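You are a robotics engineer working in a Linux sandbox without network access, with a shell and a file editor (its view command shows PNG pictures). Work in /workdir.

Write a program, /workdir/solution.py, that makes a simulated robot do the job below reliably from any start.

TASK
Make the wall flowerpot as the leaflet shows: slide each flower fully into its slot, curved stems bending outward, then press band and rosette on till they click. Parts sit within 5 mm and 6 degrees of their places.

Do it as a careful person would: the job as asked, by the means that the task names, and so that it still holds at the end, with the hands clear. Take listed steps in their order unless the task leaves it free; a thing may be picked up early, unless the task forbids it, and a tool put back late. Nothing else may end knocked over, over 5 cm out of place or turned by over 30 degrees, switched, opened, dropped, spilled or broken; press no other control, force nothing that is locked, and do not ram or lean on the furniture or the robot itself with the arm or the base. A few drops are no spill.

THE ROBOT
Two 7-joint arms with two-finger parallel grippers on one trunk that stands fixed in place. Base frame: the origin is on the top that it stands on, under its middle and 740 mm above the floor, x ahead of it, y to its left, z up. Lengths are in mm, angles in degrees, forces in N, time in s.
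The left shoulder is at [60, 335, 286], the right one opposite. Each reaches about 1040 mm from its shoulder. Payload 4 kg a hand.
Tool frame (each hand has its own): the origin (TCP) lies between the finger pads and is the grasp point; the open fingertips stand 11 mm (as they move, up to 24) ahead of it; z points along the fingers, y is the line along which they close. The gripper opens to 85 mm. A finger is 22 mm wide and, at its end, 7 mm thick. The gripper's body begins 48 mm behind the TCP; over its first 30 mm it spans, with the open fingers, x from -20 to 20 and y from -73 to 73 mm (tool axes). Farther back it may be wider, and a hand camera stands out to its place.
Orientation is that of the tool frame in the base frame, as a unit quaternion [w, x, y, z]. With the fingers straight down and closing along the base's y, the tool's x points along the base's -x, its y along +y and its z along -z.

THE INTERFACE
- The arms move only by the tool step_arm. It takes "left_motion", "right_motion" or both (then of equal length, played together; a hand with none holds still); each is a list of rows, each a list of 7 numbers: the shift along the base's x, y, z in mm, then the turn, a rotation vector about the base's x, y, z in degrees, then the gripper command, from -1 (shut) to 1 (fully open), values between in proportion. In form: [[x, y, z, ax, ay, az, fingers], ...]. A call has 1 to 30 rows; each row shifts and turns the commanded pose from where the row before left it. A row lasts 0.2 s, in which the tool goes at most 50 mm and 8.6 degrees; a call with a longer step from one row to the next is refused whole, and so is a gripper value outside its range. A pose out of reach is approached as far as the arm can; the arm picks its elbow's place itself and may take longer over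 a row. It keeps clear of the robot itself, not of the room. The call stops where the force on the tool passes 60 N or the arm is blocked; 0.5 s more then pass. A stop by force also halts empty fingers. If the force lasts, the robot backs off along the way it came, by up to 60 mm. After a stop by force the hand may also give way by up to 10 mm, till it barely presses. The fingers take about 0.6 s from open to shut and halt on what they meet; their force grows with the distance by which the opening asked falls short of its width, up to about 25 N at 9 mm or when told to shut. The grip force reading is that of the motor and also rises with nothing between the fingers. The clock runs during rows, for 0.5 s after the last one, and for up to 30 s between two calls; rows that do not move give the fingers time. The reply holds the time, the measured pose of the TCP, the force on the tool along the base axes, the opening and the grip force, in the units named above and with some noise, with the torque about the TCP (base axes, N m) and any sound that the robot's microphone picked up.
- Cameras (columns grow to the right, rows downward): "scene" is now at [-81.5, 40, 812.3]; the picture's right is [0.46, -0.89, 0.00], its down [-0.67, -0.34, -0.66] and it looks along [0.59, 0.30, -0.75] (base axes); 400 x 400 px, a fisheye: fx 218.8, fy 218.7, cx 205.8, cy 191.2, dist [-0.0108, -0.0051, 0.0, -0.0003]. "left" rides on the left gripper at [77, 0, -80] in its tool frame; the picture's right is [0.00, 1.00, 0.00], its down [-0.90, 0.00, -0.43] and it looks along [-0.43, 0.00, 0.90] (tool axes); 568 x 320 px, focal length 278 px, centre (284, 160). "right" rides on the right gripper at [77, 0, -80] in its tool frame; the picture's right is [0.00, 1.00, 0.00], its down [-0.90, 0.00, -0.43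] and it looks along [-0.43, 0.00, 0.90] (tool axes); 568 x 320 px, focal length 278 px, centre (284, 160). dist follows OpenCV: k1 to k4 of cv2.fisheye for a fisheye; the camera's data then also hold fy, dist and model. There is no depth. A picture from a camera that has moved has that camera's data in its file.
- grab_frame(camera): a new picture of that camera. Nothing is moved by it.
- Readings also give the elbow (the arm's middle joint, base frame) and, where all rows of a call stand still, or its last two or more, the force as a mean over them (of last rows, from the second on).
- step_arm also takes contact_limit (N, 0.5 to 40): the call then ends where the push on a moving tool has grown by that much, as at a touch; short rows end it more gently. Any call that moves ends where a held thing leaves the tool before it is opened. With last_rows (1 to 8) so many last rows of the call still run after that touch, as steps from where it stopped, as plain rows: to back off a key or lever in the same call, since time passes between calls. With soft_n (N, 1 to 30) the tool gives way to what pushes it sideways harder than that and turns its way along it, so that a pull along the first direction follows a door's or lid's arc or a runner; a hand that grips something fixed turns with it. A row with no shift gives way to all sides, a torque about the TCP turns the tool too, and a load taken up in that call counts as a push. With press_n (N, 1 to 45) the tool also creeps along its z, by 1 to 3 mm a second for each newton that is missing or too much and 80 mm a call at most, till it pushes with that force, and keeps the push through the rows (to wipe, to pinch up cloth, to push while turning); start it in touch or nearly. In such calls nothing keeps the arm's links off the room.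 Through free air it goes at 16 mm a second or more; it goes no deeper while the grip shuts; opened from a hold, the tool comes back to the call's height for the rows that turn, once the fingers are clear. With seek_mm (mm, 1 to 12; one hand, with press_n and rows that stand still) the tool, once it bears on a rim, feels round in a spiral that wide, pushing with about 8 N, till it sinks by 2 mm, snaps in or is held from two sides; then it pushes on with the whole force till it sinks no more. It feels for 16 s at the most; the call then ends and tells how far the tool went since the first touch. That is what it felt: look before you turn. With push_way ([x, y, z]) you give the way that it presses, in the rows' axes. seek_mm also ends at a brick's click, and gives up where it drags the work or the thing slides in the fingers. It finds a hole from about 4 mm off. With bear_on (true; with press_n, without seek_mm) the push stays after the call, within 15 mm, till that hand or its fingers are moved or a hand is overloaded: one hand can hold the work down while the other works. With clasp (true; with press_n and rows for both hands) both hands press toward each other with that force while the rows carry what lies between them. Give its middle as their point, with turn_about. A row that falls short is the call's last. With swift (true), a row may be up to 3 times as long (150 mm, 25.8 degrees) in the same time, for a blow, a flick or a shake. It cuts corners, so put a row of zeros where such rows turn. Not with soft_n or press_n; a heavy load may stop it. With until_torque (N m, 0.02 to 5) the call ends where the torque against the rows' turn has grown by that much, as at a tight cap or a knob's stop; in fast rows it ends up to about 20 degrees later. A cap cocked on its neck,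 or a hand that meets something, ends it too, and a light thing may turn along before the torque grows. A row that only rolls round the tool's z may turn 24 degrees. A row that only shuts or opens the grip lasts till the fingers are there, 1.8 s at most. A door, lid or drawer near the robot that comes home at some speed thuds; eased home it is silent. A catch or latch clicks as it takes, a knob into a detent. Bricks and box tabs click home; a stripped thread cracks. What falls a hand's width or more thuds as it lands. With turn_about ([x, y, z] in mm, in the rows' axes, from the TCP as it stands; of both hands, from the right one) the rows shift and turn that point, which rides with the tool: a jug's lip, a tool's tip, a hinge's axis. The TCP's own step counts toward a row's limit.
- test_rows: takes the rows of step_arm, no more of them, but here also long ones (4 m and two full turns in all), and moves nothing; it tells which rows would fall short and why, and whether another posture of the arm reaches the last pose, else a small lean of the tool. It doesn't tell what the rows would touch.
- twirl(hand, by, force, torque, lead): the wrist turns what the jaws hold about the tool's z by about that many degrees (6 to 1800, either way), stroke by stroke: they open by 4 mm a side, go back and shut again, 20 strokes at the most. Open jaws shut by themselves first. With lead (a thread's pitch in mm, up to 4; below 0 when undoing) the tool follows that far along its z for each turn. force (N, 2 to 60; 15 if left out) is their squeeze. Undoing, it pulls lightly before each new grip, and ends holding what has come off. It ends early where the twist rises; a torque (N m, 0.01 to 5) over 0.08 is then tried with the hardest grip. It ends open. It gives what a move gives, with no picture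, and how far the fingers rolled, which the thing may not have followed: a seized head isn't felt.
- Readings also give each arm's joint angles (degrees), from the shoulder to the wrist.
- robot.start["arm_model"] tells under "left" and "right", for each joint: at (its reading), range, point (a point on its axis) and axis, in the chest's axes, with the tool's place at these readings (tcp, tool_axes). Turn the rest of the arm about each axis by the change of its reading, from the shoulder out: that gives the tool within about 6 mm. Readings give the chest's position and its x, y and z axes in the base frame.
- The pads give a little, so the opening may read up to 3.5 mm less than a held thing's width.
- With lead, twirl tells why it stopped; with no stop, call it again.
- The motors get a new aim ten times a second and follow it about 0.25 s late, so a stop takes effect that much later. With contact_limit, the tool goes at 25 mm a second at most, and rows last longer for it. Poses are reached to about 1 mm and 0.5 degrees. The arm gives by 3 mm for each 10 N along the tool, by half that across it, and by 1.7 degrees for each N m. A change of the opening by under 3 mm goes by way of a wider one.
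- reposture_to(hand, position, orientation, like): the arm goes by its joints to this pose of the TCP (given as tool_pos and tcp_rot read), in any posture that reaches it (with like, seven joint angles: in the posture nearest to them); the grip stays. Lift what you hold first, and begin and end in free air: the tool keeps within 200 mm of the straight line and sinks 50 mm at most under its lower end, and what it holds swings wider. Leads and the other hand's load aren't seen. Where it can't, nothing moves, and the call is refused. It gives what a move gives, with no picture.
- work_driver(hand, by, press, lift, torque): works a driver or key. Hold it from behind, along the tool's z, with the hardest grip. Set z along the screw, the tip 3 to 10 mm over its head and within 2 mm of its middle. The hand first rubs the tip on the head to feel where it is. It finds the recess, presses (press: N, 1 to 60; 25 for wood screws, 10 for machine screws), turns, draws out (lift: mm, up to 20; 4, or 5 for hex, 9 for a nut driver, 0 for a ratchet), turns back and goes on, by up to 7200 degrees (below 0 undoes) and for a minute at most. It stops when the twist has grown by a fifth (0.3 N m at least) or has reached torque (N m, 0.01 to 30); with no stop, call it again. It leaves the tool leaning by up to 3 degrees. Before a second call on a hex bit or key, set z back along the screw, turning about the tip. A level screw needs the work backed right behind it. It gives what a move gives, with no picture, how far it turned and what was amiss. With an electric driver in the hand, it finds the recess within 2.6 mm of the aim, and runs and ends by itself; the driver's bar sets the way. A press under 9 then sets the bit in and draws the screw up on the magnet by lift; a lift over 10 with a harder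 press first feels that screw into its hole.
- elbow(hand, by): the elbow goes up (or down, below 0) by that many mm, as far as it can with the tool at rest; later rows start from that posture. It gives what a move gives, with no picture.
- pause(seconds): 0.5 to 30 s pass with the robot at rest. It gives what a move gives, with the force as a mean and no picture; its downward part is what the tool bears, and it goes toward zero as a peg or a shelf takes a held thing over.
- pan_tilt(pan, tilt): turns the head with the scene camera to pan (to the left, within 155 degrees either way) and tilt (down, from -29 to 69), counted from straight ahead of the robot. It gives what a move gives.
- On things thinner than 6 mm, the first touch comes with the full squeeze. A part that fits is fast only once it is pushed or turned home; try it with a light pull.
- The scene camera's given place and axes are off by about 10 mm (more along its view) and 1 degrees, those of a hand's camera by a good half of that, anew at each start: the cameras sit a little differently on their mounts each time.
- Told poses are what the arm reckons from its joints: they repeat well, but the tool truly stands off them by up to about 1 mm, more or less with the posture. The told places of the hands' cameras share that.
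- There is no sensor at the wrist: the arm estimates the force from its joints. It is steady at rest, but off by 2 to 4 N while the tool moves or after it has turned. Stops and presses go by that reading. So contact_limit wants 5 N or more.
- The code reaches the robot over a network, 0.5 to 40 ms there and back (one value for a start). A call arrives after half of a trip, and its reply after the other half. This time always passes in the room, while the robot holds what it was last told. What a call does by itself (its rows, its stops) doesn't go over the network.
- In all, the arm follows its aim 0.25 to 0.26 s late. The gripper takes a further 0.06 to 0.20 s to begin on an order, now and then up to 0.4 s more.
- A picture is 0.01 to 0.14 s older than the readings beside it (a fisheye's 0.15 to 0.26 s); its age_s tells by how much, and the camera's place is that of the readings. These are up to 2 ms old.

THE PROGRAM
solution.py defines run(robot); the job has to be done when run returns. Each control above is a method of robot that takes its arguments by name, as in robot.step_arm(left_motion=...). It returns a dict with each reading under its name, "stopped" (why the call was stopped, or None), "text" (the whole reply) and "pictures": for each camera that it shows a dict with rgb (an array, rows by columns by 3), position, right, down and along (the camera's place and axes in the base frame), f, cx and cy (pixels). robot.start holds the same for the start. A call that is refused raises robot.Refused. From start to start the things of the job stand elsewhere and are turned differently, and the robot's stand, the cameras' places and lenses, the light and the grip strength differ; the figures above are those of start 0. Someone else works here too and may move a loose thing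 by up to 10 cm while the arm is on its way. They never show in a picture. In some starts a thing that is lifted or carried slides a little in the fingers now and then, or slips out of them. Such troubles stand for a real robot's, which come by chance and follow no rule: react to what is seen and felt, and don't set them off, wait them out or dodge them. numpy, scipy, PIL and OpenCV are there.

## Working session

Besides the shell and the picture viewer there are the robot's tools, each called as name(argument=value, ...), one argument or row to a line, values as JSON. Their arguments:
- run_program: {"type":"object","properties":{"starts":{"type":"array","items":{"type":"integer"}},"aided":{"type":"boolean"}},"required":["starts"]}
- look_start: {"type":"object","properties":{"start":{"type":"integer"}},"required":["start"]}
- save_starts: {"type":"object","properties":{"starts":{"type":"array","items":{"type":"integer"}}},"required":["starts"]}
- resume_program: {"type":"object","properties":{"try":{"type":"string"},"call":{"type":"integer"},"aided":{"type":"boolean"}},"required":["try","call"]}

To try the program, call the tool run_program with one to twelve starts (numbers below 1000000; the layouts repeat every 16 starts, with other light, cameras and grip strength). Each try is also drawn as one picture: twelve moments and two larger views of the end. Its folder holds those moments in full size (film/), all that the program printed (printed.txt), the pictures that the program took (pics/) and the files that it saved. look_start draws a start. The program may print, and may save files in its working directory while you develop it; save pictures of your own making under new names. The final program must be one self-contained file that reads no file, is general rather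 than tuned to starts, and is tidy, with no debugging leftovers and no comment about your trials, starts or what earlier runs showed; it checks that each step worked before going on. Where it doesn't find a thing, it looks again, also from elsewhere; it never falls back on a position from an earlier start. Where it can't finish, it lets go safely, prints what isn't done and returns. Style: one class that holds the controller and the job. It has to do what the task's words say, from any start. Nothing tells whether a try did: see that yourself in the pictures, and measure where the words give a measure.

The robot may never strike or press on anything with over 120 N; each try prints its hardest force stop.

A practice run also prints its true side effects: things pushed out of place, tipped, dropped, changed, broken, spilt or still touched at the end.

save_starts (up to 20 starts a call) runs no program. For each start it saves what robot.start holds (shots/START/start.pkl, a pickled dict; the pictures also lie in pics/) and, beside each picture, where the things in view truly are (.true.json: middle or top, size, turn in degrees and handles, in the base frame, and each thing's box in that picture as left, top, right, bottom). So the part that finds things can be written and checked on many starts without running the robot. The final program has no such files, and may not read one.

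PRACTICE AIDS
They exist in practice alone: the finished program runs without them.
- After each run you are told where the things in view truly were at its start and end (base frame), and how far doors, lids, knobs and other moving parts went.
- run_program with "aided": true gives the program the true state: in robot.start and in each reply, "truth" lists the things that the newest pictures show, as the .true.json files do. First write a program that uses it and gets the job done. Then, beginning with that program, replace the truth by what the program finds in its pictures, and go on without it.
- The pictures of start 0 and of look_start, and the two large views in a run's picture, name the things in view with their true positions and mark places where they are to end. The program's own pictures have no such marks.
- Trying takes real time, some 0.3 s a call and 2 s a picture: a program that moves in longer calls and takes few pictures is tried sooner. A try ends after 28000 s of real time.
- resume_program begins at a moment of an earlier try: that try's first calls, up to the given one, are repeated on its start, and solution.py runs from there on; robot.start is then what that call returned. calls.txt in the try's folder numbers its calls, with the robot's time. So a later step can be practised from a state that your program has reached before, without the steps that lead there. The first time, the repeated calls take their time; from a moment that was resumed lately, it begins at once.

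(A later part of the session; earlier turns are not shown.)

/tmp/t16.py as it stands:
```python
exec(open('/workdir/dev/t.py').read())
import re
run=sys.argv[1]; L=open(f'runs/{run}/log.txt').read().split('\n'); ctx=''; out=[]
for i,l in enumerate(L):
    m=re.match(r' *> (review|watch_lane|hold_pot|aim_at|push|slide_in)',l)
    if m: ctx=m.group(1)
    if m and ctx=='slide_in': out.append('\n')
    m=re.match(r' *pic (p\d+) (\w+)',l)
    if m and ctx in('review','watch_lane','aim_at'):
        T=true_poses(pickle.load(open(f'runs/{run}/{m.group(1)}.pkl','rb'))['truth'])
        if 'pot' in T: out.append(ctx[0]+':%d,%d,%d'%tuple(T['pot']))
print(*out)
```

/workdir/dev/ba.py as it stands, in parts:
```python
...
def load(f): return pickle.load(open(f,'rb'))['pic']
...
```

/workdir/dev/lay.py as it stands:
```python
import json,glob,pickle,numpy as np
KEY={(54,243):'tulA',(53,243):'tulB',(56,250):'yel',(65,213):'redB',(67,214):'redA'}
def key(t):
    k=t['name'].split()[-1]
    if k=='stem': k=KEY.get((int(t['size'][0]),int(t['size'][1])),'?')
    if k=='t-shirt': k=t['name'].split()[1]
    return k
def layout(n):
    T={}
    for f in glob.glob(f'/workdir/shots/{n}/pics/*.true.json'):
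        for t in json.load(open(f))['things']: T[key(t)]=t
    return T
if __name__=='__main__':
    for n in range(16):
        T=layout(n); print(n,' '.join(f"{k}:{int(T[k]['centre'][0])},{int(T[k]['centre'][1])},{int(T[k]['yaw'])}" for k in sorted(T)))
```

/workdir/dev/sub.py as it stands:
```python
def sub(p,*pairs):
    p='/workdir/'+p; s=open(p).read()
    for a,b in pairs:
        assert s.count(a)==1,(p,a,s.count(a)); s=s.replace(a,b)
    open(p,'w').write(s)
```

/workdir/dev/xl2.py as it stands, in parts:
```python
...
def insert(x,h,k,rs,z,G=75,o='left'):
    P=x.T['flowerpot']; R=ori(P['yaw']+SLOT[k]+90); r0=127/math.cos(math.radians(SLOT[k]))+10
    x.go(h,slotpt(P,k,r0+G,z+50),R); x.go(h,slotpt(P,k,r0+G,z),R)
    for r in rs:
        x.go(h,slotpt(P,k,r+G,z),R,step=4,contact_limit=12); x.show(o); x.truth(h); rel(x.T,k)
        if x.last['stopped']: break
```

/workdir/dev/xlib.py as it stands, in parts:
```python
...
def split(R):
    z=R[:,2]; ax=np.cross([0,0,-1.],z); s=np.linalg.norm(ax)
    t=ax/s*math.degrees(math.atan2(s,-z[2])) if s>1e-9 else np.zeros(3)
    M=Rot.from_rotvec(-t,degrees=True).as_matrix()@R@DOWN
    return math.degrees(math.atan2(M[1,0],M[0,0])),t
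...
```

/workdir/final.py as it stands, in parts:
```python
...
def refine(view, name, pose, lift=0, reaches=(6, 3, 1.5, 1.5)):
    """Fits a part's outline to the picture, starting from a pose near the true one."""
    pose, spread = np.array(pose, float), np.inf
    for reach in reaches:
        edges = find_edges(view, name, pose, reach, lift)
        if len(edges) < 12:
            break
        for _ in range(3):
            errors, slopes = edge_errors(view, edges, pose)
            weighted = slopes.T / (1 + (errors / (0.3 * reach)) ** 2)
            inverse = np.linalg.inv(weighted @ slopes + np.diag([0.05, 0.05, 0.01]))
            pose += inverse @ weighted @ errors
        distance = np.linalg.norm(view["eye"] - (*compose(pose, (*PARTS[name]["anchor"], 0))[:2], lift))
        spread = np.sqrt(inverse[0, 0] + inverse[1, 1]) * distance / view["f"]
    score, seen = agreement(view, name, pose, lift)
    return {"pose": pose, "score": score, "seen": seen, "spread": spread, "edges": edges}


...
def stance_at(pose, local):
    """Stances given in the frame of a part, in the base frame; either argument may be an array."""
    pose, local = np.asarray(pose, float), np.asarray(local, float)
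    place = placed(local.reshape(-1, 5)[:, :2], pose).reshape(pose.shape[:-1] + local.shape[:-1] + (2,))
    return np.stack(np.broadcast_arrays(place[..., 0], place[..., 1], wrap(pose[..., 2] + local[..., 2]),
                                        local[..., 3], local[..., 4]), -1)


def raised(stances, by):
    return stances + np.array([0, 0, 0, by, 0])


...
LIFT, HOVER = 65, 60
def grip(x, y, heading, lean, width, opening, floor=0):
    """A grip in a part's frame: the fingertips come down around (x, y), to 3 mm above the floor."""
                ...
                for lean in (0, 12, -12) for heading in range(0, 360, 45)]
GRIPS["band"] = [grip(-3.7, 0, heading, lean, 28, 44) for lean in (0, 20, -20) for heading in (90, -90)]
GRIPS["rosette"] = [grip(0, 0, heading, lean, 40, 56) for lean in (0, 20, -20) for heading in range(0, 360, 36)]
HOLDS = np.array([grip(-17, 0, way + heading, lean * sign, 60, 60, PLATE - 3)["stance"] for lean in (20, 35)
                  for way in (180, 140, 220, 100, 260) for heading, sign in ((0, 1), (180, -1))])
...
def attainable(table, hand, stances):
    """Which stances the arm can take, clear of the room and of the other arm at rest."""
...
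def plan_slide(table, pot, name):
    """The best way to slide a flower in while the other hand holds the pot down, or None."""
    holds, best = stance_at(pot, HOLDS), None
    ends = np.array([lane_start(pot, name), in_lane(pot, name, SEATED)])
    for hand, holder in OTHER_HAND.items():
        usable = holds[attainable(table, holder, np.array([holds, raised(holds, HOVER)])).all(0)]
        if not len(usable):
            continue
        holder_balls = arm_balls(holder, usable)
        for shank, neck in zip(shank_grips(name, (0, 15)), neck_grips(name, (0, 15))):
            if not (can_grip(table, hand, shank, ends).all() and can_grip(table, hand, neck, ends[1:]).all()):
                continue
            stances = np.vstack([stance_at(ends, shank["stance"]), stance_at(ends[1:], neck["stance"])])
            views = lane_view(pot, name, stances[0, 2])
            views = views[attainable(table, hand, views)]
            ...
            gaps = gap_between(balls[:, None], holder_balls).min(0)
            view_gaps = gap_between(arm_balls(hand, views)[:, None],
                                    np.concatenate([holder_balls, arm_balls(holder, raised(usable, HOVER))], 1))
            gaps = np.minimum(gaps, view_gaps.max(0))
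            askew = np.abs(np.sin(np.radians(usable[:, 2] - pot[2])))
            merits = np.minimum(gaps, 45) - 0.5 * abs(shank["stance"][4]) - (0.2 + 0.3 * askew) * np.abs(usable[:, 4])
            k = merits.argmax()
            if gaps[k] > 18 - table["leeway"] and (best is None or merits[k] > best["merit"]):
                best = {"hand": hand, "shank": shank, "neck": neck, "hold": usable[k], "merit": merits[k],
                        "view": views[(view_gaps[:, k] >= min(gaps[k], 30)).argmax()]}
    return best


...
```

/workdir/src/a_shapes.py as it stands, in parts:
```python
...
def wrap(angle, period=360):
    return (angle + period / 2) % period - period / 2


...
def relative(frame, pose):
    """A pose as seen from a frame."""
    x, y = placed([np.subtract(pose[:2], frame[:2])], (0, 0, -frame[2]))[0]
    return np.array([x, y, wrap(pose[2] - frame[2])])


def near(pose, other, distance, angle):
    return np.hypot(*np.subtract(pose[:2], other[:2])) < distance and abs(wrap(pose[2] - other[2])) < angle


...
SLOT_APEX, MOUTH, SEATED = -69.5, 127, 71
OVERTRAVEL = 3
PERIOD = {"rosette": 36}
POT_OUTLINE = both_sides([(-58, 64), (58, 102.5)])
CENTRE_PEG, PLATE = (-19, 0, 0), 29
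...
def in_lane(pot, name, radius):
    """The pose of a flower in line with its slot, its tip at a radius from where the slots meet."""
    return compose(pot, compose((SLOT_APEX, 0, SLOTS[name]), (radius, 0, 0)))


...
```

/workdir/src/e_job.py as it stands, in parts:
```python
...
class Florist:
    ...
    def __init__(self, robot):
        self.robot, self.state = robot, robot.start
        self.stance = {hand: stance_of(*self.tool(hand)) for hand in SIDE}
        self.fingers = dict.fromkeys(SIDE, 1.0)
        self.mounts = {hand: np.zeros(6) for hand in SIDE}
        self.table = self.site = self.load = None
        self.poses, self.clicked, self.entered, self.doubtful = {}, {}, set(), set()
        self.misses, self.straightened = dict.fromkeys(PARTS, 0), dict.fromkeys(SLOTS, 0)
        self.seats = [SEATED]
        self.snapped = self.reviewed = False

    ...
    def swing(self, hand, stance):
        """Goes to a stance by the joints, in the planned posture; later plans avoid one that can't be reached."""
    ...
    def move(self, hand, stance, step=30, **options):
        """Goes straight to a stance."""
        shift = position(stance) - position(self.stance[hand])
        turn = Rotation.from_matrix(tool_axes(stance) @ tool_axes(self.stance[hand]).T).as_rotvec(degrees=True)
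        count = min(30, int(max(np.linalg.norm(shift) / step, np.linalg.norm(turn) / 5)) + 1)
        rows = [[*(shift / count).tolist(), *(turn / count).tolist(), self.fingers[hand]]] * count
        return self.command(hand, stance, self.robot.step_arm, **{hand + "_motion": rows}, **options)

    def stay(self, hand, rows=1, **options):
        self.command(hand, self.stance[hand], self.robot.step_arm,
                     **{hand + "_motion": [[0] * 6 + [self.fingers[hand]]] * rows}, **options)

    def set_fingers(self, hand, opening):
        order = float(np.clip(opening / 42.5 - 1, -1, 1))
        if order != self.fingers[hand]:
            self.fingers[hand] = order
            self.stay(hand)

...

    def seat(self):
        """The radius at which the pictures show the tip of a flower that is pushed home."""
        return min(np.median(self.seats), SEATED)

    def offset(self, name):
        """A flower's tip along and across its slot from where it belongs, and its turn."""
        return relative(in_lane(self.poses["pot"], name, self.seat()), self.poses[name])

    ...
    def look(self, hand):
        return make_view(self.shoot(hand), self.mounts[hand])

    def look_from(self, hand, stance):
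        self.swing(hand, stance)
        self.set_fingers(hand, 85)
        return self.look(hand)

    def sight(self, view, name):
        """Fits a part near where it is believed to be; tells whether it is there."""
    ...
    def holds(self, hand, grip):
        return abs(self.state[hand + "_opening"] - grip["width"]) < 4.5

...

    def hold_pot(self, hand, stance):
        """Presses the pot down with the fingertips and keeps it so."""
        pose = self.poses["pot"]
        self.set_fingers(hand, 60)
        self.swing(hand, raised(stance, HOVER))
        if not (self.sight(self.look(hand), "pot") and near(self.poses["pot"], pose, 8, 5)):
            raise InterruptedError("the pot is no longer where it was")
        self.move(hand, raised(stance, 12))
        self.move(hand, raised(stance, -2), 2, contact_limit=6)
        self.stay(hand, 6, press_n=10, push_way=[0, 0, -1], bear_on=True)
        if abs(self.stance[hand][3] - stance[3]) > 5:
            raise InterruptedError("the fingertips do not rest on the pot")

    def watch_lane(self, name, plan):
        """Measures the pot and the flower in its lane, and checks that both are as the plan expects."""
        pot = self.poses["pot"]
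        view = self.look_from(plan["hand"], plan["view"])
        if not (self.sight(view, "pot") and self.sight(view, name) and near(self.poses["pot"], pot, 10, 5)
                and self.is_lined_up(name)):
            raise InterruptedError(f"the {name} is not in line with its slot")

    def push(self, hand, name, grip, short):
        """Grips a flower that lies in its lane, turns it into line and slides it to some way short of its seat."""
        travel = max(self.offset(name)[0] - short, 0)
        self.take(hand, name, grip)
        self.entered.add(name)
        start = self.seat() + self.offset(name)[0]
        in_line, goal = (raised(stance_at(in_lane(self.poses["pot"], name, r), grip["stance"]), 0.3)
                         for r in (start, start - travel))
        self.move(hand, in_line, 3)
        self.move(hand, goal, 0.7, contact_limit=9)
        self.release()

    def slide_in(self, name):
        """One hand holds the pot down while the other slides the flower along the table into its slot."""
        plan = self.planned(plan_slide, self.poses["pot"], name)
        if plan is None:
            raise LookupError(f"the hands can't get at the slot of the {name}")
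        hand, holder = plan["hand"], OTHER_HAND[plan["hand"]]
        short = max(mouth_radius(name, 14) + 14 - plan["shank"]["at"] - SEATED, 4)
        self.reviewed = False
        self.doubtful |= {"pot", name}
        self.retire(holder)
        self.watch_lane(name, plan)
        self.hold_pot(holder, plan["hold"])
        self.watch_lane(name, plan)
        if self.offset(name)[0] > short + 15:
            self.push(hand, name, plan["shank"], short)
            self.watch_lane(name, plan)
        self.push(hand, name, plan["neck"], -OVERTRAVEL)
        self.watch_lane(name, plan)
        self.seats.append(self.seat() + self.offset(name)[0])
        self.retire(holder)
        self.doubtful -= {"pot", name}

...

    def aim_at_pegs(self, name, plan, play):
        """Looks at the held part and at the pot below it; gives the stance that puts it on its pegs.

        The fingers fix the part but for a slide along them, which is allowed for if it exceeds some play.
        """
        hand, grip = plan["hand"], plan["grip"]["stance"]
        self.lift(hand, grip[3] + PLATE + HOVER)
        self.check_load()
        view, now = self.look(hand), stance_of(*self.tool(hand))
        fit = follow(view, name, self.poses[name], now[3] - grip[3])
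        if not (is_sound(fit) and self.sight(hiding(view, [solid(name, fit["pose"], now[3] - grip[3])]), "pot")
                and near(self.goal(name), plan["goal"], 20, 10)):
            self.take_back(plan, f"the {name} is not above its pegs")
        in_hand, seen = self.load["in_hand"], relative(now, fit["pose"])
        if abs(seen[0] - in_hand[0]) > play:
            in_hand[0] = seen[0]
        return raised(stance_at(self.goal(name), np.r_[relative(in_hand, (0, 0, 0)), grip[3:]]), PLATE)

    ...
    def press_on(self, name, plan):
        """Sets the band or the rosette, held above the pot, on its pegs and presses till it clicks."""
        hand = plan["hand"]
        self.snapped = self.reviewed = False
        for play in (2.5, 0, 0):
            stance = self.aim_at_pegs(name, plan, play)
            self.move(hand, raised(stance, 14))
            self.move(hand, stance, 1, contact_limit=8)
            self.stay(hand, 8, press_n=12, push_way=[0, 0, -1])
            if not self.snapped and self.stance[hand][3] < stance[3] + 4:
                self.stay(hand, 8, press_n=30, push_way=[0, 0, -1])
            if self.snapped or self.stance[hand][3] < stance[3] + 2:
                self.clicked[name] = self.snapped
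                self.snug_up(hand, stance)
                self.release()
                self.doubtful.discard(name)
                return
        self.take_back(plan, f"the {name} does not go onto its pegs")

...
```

View /tmp/m.png

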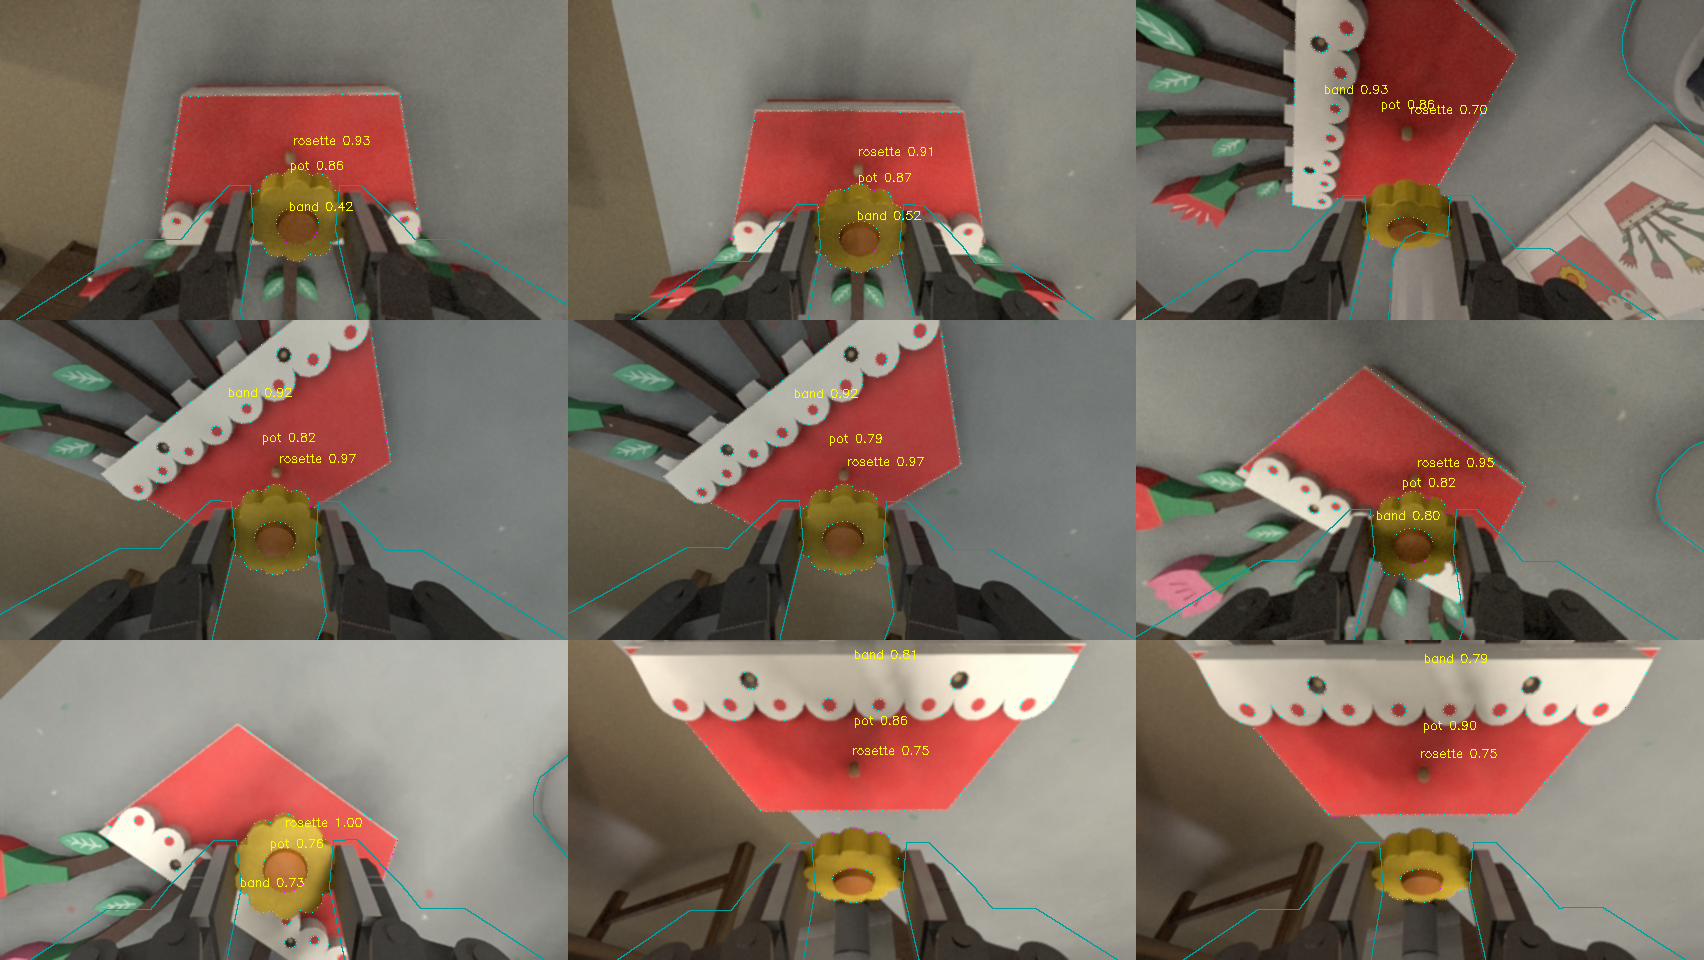

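```bash
cd /workdir && cat > /tmp/t20.py <<'E'
exec(open('/workdir/dev/t.py').read())
import re
for run in sys.argv[1:]:
    L=open(f'runs/{run}/log.txt').read().split('\n'); ref=None
    for i,l in enumerate(L):
        m=re.match(r' *> hold_pot (\w+) \[(.*)\]',l)
        if m: st=np.array(m.group(2).split(),float); print('H(%s,%d,%d)'%(m.group(1)[0],wrap(st[2]+(180 if st[4]<0 else 0)-ref[2]-180),st[4]),end=' ')
        m=re.match(r' *> slide_in (\w+) (\w+)',l)
        if m: print('\n'+run[4:],m.group(1)[0]+m.group(2)[0],end=' ')
        m=re.match(r' *OFFSET .* \[(.*)\] pot \[(.*)\]',l)
        if m:
            p=np.array(m.group(2).split(),float); ref=p if ref is None else ref
            print('%.1f,%.1f,%.1f'%tuple(relative(ref,p)),'<%s>'%m.group(1).split()[0],end=' ')
        m=re.match(r' *\. \d+ step (\w) .* F \[(.*?)\] op \S+ (contact_limit=9|press_n=10)( STOP)?',l)
        if m: F=np.array(m.group(2).split(','),float); print(('P%.0f'%np.hypot(*F[:2]) if 'cont' in m.group(3) else 'Z%.0f'%F[2])+('!' if m.group(4) else ''),end=' ')
E
python /tmp/t20.py 025_start{3,4,5,6}; echo; python /tmp/t16.py 025_start4;  python /tmp/t16.py 025_start6
```

```text
start3 ya 0.0,0.0,0.0 <65.1> H(l,0,-35) Z10 0.1,-0.0,-0.1 <64.9> P2 -0.0,0.1,-0.1 <3.3> P5 -0.3,-0.2,-0.1 <-0.0> 
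start3 lt -0.3,-0.2,-0.1 <72.6> H(l,0,-35) Z9 -0.1,-0.2,-0.1 <72.5> P1 -0.2,-0.2,0.0 <4.7> P6 -1.1,-0.3,-0.1 <1.1> 
start3 rt -0.9,-0.1,0.1 <72.1> H(l,0,-20) Z11 -1.1,0.2,0.0 <72.5> P3 -1.5,0.0,0.0 <4.8> P7 -2.9,0.6,-0.1 <1.1> 
start3 la -2.0,1.5,0.2 <87.9> H(l,0,-35) Z8 -1.3,1.0,1.0 <88.1> P1 -1.8,1.6,0.9 <25.2> P4 -2.9,2.1,1.2 <0.2> 
start3 ra -3.7,1.2,0.6 <90.7> H(l,1,-35) Z12 -3.7,1.2,0.6 <90.7> P2 -3.8,1.0,0.8 <25.1> P6 -3.6,0.4,0.7 <-0.6> 
start3 ya -4.0,1.1,0.3 <3.5> H(l,0,-35) Z11 -3.9,1.1,0.2 <3.4> P6 -4.3,0.9,0.4 <-0.0> 
start3 lt -4.3,0.5,0.6 <4.4> H(l,0,-35) Z11 -4.2,0.6,0.6 <4.5> P6 -5.5,0.7,0.5 <0.5> P1 P0 
start4 ya 0.0,0.0,0.0 <60.5> H(r,0,-20) Z10 -0.3,0.5,0.3 <60.8> P4 -1.3,1.4,0.2 <4.5> P4 -1.0,1.0,0.4 <-2.1> 
start4 lt -2.0,1.1,0.2 <69.6> H(r,0,-20) Z9 -1.8,1.1,0.3 <69.5> P3 -1.3,1.2,0.7 <3.0> P6 -2.7,1.4,0.5 <0.1> 
start4 rt -2.6,0.7,0.3 <69.8> H(r,0,-20) Z11 -2.5,1.3,0.3 <69.8> P2 -2.2,0.9,0.3 <3.6> P3 -3.0,1.1,0.2 <-0.0> 
start4 la -3.3,2.5,0.3 <89.0> H(r,0,-20) Z11 -3.2,2.8,0.2 <88.8> P0 -3.0,3.0,0.4 <30.1> P5 -3.8,2.6,0.4 <-0.3> 
start4 ra -4.1,1.0,0.2 <89.5> H(r,0,-20) 
start4 ra -3.9,0.6,0.1 <89.6> H(r,0,20) Z10 -3.0,0.8,-0.3 <89.3> P2 -3.7,7.6,-1.5 <32.5> P4 -4.0,8.6,-1.9 <-0.4> 
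start4 rt -5.3,8.2,-1.0 <5.1> H(r,-1,20) Z11 -4.6,8.6,-1.6 <4.6> P4 -5.2,8.8,-1.2 <-0.1> 
start4 ya -5.9,8.5,-1.1 <3.8> H(r,0,20) Z11 -5.2,9.0,-1.3 <3.2> P5 -5.5,8.9,-1.2 <-0.9> 
start5 ya 0.0,0.0,0.0 <61.4> H(r,0,-35) Z10 1.4,-0.9,0.2 <60.0> P1 1.6,-1.2,0.0 <4.1> P3 1.5,-1.8,-0.1 <-1.8> 
start5 lt 0.6,-0.8,0.5 <73.3> H(r,0,-35) Z10 1.8,-1.2,0.4 <72.3> P2 2.0,-1.5,0.7 <4.7> P6 1.8,-2.2,0.6 <0.3> 
start5 rt 1.5,-1.8,-0.1 <71.6> H(r,0,-35) Z10 2.4,-2.3,0.0 <70.6> P1 2.6,-2.4,-0.2 <5.3> P1 3.0,-2.8,-0.1 <-0.7> 
start5 la 1.6,-2.0,-0.2 <91.0> H(r,0,35) Z10 2.8,-1.4,-0.3 <89.5> P0 3.4,-2.3,-0.3 <27.7> P4 3.7,-2.3,-0.3 <-0.3> 
start5 ra 2.5,-2.9,-0.2 <92.0> H(r,0,-35) Z9 4.1,-3.5,-0.3 <90.5> P2 4.3,-4.5,-1.2 <25.5> P4 4.0,-4.9,-1.3 <0.3> P0 P1 
start6 ya 0.0,0.0,0.0 <63.4> H(l,0,-35) Z10 -0.1,-0.2,0.0 <63.6> P5 -0.8,0.2,-0.4 <6.3> P4 -2.0,0.2,-0.5 <-0.2> 
start6 lt -1.4,-0.2,-0.3 <73.1> H(l,0,-20) Z12 -1.2,-0.1,-0.1 <72.9> P1 -0.5,-0.1,0.1 <4.1> P5 -1.1,-0.3,0.0 <0.6> 
start6 rt -1.7,0.1,-0.4 <72.5> H(l,0,-20) Z9 -1.5,0.5,0.0 <72.4> P3 -2.0,0.5,-0.5 <4.5> P6 -2.5,0.9,0.1 <0.6> 
start6 la -2.6,0.6,-0.1 <91.1> H(l,0,-35) Z12 -2.7,0.5,-0.1 <91.4> P3 -2.9,0.9,0.4 <25.4> P4 -3.8,0.9,0.0 <0.3> 
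start6 ra 
start6 ra -2.8,0.8,0.5 <88.4> H(l,0,-20) Z9 -3.0,0.2,0.7 <88.1> P2 -3.1,-0.1,0.8 <24.4> P4 -3.8,0.0,0.8 <-1.0> 

 w:175,100,-7 w:175,100,-8 w:173,101,-7 w:173,101,-7 w:173,101,-8 w:173,101,-8 w:173,101,-8 w:173,101,-8 w:173,101,-8 w:173,101,-8 
 w:173,101,-8 w:173,101,-8 w:173,101,-7 w:172,101,-7 w:172,101,-7 w:172,101,-7 w:172,101,-7 
 w:172,101,-7 w:172,102,-7 w:172,102,-7 w:172,102,-7 w:172,102,-7 w:172,102,-7 w:172,102,-7 
 w:172,102,-7 w:172,102,-7 w:172,102,-7 w:171,102,-7 w:171,102,-7 w:171,102,-7 w:171,102,-7 
 w:171,102,-7 
 w:171,102,-7 w:171,102,-7 w:171,109,-9 w:171,110,-9 r:171,109,-9 r:171,109,-9 
 w:171,109,-9 w:171,109,-9 w:170,109,-9 r:170,109,-9 r:170,109,-9 
 w:170,109,-9 w:171,109,-9 w:170,109,-9 r:170,109,-9 r:170,109,-9 r:170,109,-9 r:170,109,-9 a:170,109,-9 r:170,109,-9 r:170,109,-9 r:170,109,-9 r:170,109,-9 a:170,109,-9 r:170,109,-9 r:170,109,-9

 w:310,259,-119 w:310,259,-119 w:310,259,-119 w:310,260,-119 w:310,260,-119 w:310,260,-119 w:310,260,-119 
 w:310,260,-119 w:310,260,-119 w:310,260,-119 w:311,261,-119 w:310,261,-119 w:310,261,-119 w:310,261,-119 
 w:310,261,-119 w:310,261,-119 w:310,261,-119 w:311,262,-119 w:311,262,-119 w:311,262,-119 w:311,262,-119 
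 w:311,262,-119 w:311,262,-119 w:311,262,-118 w:311,262,-118 w:311,262,-118 w:311,262,-118 w:311,262,-118 
 w:311,262,-118 w:311,262,-118 
 w:311,262,-118 w:312,262,-118 w:312,262,-118 w:312,262,-118 r:312,262,-118 r:312,262,-118 r:312,262,-118 r:312,262,-118 a:312,262,-118 r:312,261,-118 r:312,261,-118 r:312,261,-118 r:312,261,-118 a:312,261,-118 a:312,261,-118 r:314,262,-118 r:314,262,-118
```

```bash
cd /workdir && python - <<'E'
import sys; sys.path.insert(0,'dev')
from sub import sub
sub('src/a_shapes.py',("OVERTRAVEL = 3\n",""))
sub('src/d_plan.py',
("grip(-3.7, 0, heading, lean, 28, 44)","grip(-3, 0, heading, lean, 27, 44)"),
("grip(-17, 0, way + heading, lean * sign, 60, 60, PLATE - 3)","grip(-38, 0, way + heading, lean * sign, 0, 0, PLATE - 3)"),
("""        usable = holds[attainable(table, holder, np.array([holds, raised(holds, HOVER)])).all(0)]
""","""        reached = attainable(table, holder, np.array([holds, raised(holds, HOVER)])).all(0)
        usable = holds[reached]
"""),
('''"hold": usable[k], "merit"''','''"hold": HOLDS[reached][k], "merit"'''))
sub('src/e_job.py',
("        self.seats = [SEATED]\n","        self.seat = None\n"),
('''    def seat(self):
        """The radius at which the pictures show the tip of a flower that is pushed home."""
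        return min(np.median(self.seats), SEATED)

''',''),
('in_lane(self.poses["pot"], name, self.seat())','in_lane(self.poses["pot"], name, self.seat or SEATED)'),
("start = self.seat() + self.offset(name)[0]","start = (self.seat or SEATED) + self.offset(name)[0]"),
('''        self.push(hand, name, plan["neck"], -OVERTRAVEL)
        self.watch_lane(name, plan)
        self.seats.append(self.seat() + self.offset(name)[0])
''','''        self.push(hand, name, plan["neck"], -1.3 if self.seat else -4)
        self.watch_lane(name, plan)
        if not self.seat and self.offset(name)[0] < 2:
            self.seat = SEATED + min(self.offset(name)[0] + 0.3, 0.5)
'''),
('''        """One hand holds the pot down while the other slides the flower along the table into its slot."""
''','''        """One hand holds the pot down while the other slides the flower along the table into its slot.

        The first flower is pushed home hard, and shows where the pictures put the end of a slot. The others
        go only just that far, as pushing the pot away would unseat those before them.
        """
'''),
('''    def hold_pot(self, hand, stance):
        """Presses the pot down with the fingertips and keeps it so."""
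        pose = self.poses["pot"]
        self.set_fingers(hand, 60)
        self.swing(hand, raised(stance, HOVER))
        if not (self.sight(self.look(hand), "pot") and near(self.poses["pot"], pose, 8, 5)):
            raise InterruptedError("the pot is no longer where it was")
        self.move(hand, raised(stance, 12))
        self.move(hand, raised(stance, -2), 2, contact_limit=6)
        self.stay(hand, 6, press_n=10, push_way=[0, 0, -1], bear_on=True)
        if abs(self.stance[hand][3] - stance[3]) > 5:
''','''    def hold_pot(self, hand, hold):
        """Presses the pot down with the tips of the shut fingers and keeps it so."""
        pose = self.poses["pot"]
        view = self.look_from(hand, raised(stance_at(pose, hold), HOVER))
        if not (self.sight(view, "pot") and near(self.poses["pot"], pose, 8, 5)):
            raise InterruptedError("the pot is no longer where it was")
        stance, above = stance_at(self.poses["pot"], hold), 22 if "rosette" in self.clicked else 6
        self.set_fingers(hand, 0)
        self.move(hand, raised(stance, above + 8))
        self.move(hand, raised(stance, -2), 2, contact_limit=6)
        self.stay(hand, 6, press_n=12, push_way=[0, 0, -1], bear_on=True)
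        if not -6 < self.stance[hand][3] - stance[3] < above:
'''),
('''    def aim_at_pegs(self, name, plan, play):
        """Looks at the held part and at the pot below it; gives the stance that puts it on its pegs.

        The fingers fix the part but for a slide along them, which is allowed for if it exceeds some play.
        """
''','''    def aim_at_pegs(self, name, plan):
        """Looks at the held part and at the pot below it; gives the stance that puts it on its pegs."""
'''),
('''        in_hand, seen = self.load["in_hand"], relative(now, fit["pose"])
        if abs(seen[0] - in_hand[0]) > play:
            in_hand[0] = seen[0]
''','''        in_hand = self.load["in_hand"]
        slip = (relative(now, fit["pose"]) - in_hand)[:2]
        in_hand[:2] += slip if np.hypot(*slip) > 3 else 0.6 * slip
'''),
('''        for play in (2.5, 0, 0):
            stance = self.aim_at_pegs(name, plan, play)
''','''        for _ in range(3):
            stance = self.aim_at_pegs(name, plan)
'''))
E
sed -i "s/print('H(%s,%d,%d)'%(m.group(1)\[0\],wrap(st\[2\]+(180 if st\[4\]<0 else 0)-ref\[2\]-180)/print('H(%s,%d,%d)'%(m.group(1)[0],wrap(st[2]+(180 if st[4]<0 else 0)-180)/; s/press_n=10/press_n=12/" /tmp/t20.py; cp /tmp/t20.py dev/slides.py; sh dev/mk.sh; awk 'length>120' final.py; grep -n "set_fingers(hand, 85)\|def look_from" src/e_job.py
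```

```text
156:    def look_from(self, hand, stance):
158:        self.set_fingers(hand, 85)
213:            self.set_fingers(hand, 85)
302:        self.set_fingers(hand, 85)
313:            self.set_fingers(hand, 85)
423:            self.set_fingers(hand, 85)
```

run_program(
  starts=[7,8,9,10,11],
  aided=true,
)

```text
start 7: the program ran to its end; ended at 1064 s after 571 calls; force stops 0; side effects: none; picture: runs/026_start7/film.png
truly, at the start (base frame, mm): slotted flowerpot middle [366.0, 558.0, 19.0], turned 94.0 degrees; aster stem middle [288.0, 777.0, 11.0], turned 92.0 degrees; tulip stem middle [260.0, 294.0, 11.0], turned 86.0 degrees; aster stem middle [263.0, 987.0, 11.0], turned 96.0 degrees; tulip stem middle [245.0, 876.0, 11.0], turned 91.0 degrees; aster stem middle [278.0, 387.0, 11.0], turned 95.0 degrees; scalloped rim band middle [226.0, 113.0, 6.0], turned 114.0 degrees; foam rosette middle [221.0, 611.0, 8.0], turned -129.0 degrees; folded white t-shirt middle [301.0, -125.0, 30.0], turned 91.0 degrees; folded blue t-shirt middle [306.0, -119.0, 10.0], turned 89.0 degrees
truly, at the end (base frame, mm): slotted flowerpot middle [193.0, 526.0, 19.0], turned -23.0 degrees; aster stem middle [110.0, 633.0, 11.0], turned 10.0 degrees; tulip stem middle [169.0, 657.0, 11.0], turned -7.0 degrees; aster stem middle [242.0, 643.0, 11.0], turned -23.0 degrees; tulip stem middle [303.0, 600.0, 11.0], turned -39.0 degrees; aster stem middle [329.0, 541.0, 11.0], turned -56.0 degrees; scalloped rim band middle [206.0, 556.0, 35.0], turned -23.0 degrees; foam rosette middle [186.0, 509.0, 37.0], turned -75.0 degrees; leaflet middle [-59.0, 647.0, 133.0], turned 106.0 degrees
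The flowerpot is finished.

start 8: the program ran to its end; ended at 366 s after 185 calls; force stops 0; side effects: none; picture: runs/026_start8/film.png
truly, at the start (base frame, mm): slotted flowerpot middle [190.0, 640.0, 19.0], turned 24.0 degrees; aster stem middle [373.0, 617.0, 11.0], turned 173.0 degrees; tulip stem middle [235.0, 181.0, 11.0], turned 103.0 degrees; aster stem middle [273.0, 916.0, 11.0], turned 83.0 degrees; tulip stem middle [258.0, 790.0, 11.0], turned 93.0 degrees; aster stem middle [359.0, 384.0, 11.0], turned 63.0 degrees; scalloped rim band middle [150.0, 20.0, 6.0], turned -61.0 degrees; folded white t-shirt middle [301.0, -225.0, 30.0], turned 91.0 degrees; folded blue t-shirt middle [306.0, -219.0, 10.0], turned 89.0 degrees
truly, at the end (base frame, mm): slotted flowerpot middle [158.0, -63.0, 19.0], turned -37.0 degrees; aster stem middle [373.0, 617.0, 11.0], turned 173.0 degrees; tulip stem middle [191.0, 134.0, 11.0], turned -20.0 degrees; aster stem middle [234.0, 39.0, 11.0], turned -37.0 degrees; tulip stem middle [258.0, 790.0, 11.0], turned 93.0 degrees; aster stem middle [359.0, 384.0, 11.0], turned 63.0 degrees; scalloped rim band middle [17.0, 158.0, 6.0], turned -76.0 degrees
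Stopped: the hands can't get at the slot of the left tulip
Not done: left tulip, right tulip, left aster, right aster, band, rosette

start 9: the program ran to its end; ended at 921 s after 454 calls; force stops 0; side effects: none; picture: runs/026_start9/film.png
truly, at the start (base frame, mm): slotted flowerpot middle [320.0, 559.0, 19.0], turned 55.0 degrees; aster stem middle [262.0, 737.0, 11.0], turned 90.0 degrees; tulip stem middle [276.0, 256.0, 11.0], turned 88.0 degrees; aster stem middle [193.0, 989.0, 11.0], turned 84.0 degrees; tulip stem middle [218.0, 864.0, 11.0], turned 89.0 degrees; aster stem middle [265.0, 347.0, 11.0], turned -89.0 degrees; scalloped rim band middle [319.0, 97.0, 6.0], turned 145.0 degrees; folded white t-shirt middle [301.0, -125.0, 30.0], turned 91.0 degrees; folded blue t-shirt middle [306.0, -119.0, 10.0], turned 89.0 degrees
truly, at the end (base frame, mm): slotted flowerpot middle [189.0, 511.0, 19.0], turned -21.0 degrees; aster stem middle [104.0, 615.0, 11.0], turned 11.0 degrees; tulip stem middle [162.0, 640.0, 11.0], turned -5.0 degrees; aster stem middle [235.0, 629.0, 11.0], turned -22.0 degrees; tulip stem middle [297.0, 586.0, 11.0], turned -38.0 degrees; aster stem middle [324.0, 529.0, 11.0], turned -55.0 degrees; scalloped rim band middle [201.0, 542.0, 35.0], turned -21.0 degrees; foam rosette middle [182.0, 494.0, 37.0], turned 15.0 degrees; leaflet middle [-69.0, 665.0, 133.0], turned 99.0 degrees
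The flowerpot is finished.

start 10: the program ran to its end; ended at 970 s after 467 calls; force stops 0; side effects: none; picture: runs/026_start10/film.png
truly, at the start (base frame, mm): slotted flowerpot middle [314.0, 205.0, 19.0], turned 14.0 degrees; aster stem middle [256.0, 350.0, 11.0], turned 91.0 degrees; tulip stem middle [267.0, -159.0, 11.0], turned 97.0 degrees; aster stem middle [258.0, 555.0, 11.0], turned 93.0 degrees; tulip stem middle [273.0, 451.0, 11.0], turned 97.0 degrees; aster stem middle [278.0, -22.0, 11.0], turned 101.0 degrees; scalloped rim band middle [248.0, -309.0, 6.0], turned 150.0 degrees; foam rosette middle [104.0, 209.0, 8.0], turned -71.0 degrees
truly, at the end (base frame, mm): slotted flowerpot middle [157.0, 225.0, 19.0], turned -105.0 degrees; aster stem middle [254.0, 321.0, 11.0], turned -73.0 degrees; tulip stem middle [284.0, 265.0, 11.0], turned -90.0 degrees; aster stem middle [283.0, 192.0, 11.0], turned -105.0 degrees; tulip stem middle [249.0, 127.0, 11.0], turned -120.0 degrees; aster stem middle [192.0, 92.0, 11.0], turned -138.0 degrees; scalloped rim band middle [189.0, 217.0, 35.0], turned -105.0 degrees; foam rosette middle [140.0, 230.0, 37.0], turned -68.0 degrees; folded white t-shirt middle [301.0, -525.0, 30.0], turned 91.0 degrees; folded blue t-shirt middle [307.0, -519.0, 10.0], turned 89.0 degrees
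The flowerpot is finished.

start 11: the program ran to its end; ended at 971 s after 468 calls; force stops 0; side effects: none; picture: runs/026_start11/film.png
truly, at the start (base frame, mm): slotted flowerpot middle [267.0, 359.0, 19.0], turned 175.0 degrees; aster stem middle [298.0, 560.0, 11.0], turned 107.0 degrees; tulip stem middle [127.0, 140.0, 11.0], turned 96.0 degrees; aster stem middle [243.0, 810.0, 11.0], turned 77.0 degrees; tulip stem middle [108.0, 611.0, 11.0], turned 168.0 degrees; aster stem middle [250.0, 234.0, 11.0], turned 93.0 degrees; scalloped rim band middle [278.0, -22.0, 6.0], turned 99.0 degrees; foam rosette middle [136.0, -15.0, 8.0], turned -121.0 degrees; folded white t-shirt middle [251.0, -275.0, 30.0], turned 91.0 degrees; folded blue t-shirt middle [256.0, -269.0, 10.0], turned 89.0 degrees
truly, at the end (base frame, mm): slotted flowerpot middle [209.0, 552.0, 19.0], turned 7.0 degrees; aster stem middle [84.0, 604.0, 11.0], turned 40.0 degrees; tulip stem middle [124.0, 653.0, 11.0], turned 23.0 degrees; aster stem middle [193.0, 678.0, 11.0], turned 7.0 degrees; tulip stem middle [266.0, 671.0, 11.0], turned -8.0 degrees; aster stem middle [319.0, 633.0, 11.0], turned -25.0 degrees; scalloped rim band middle [205.0, 585.0, 35.0], turned 7.0 degrees; foam rosette middle [211.0, 534.0, 37.0], turned -65.0 degrees
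The flowerpot is finished.
```

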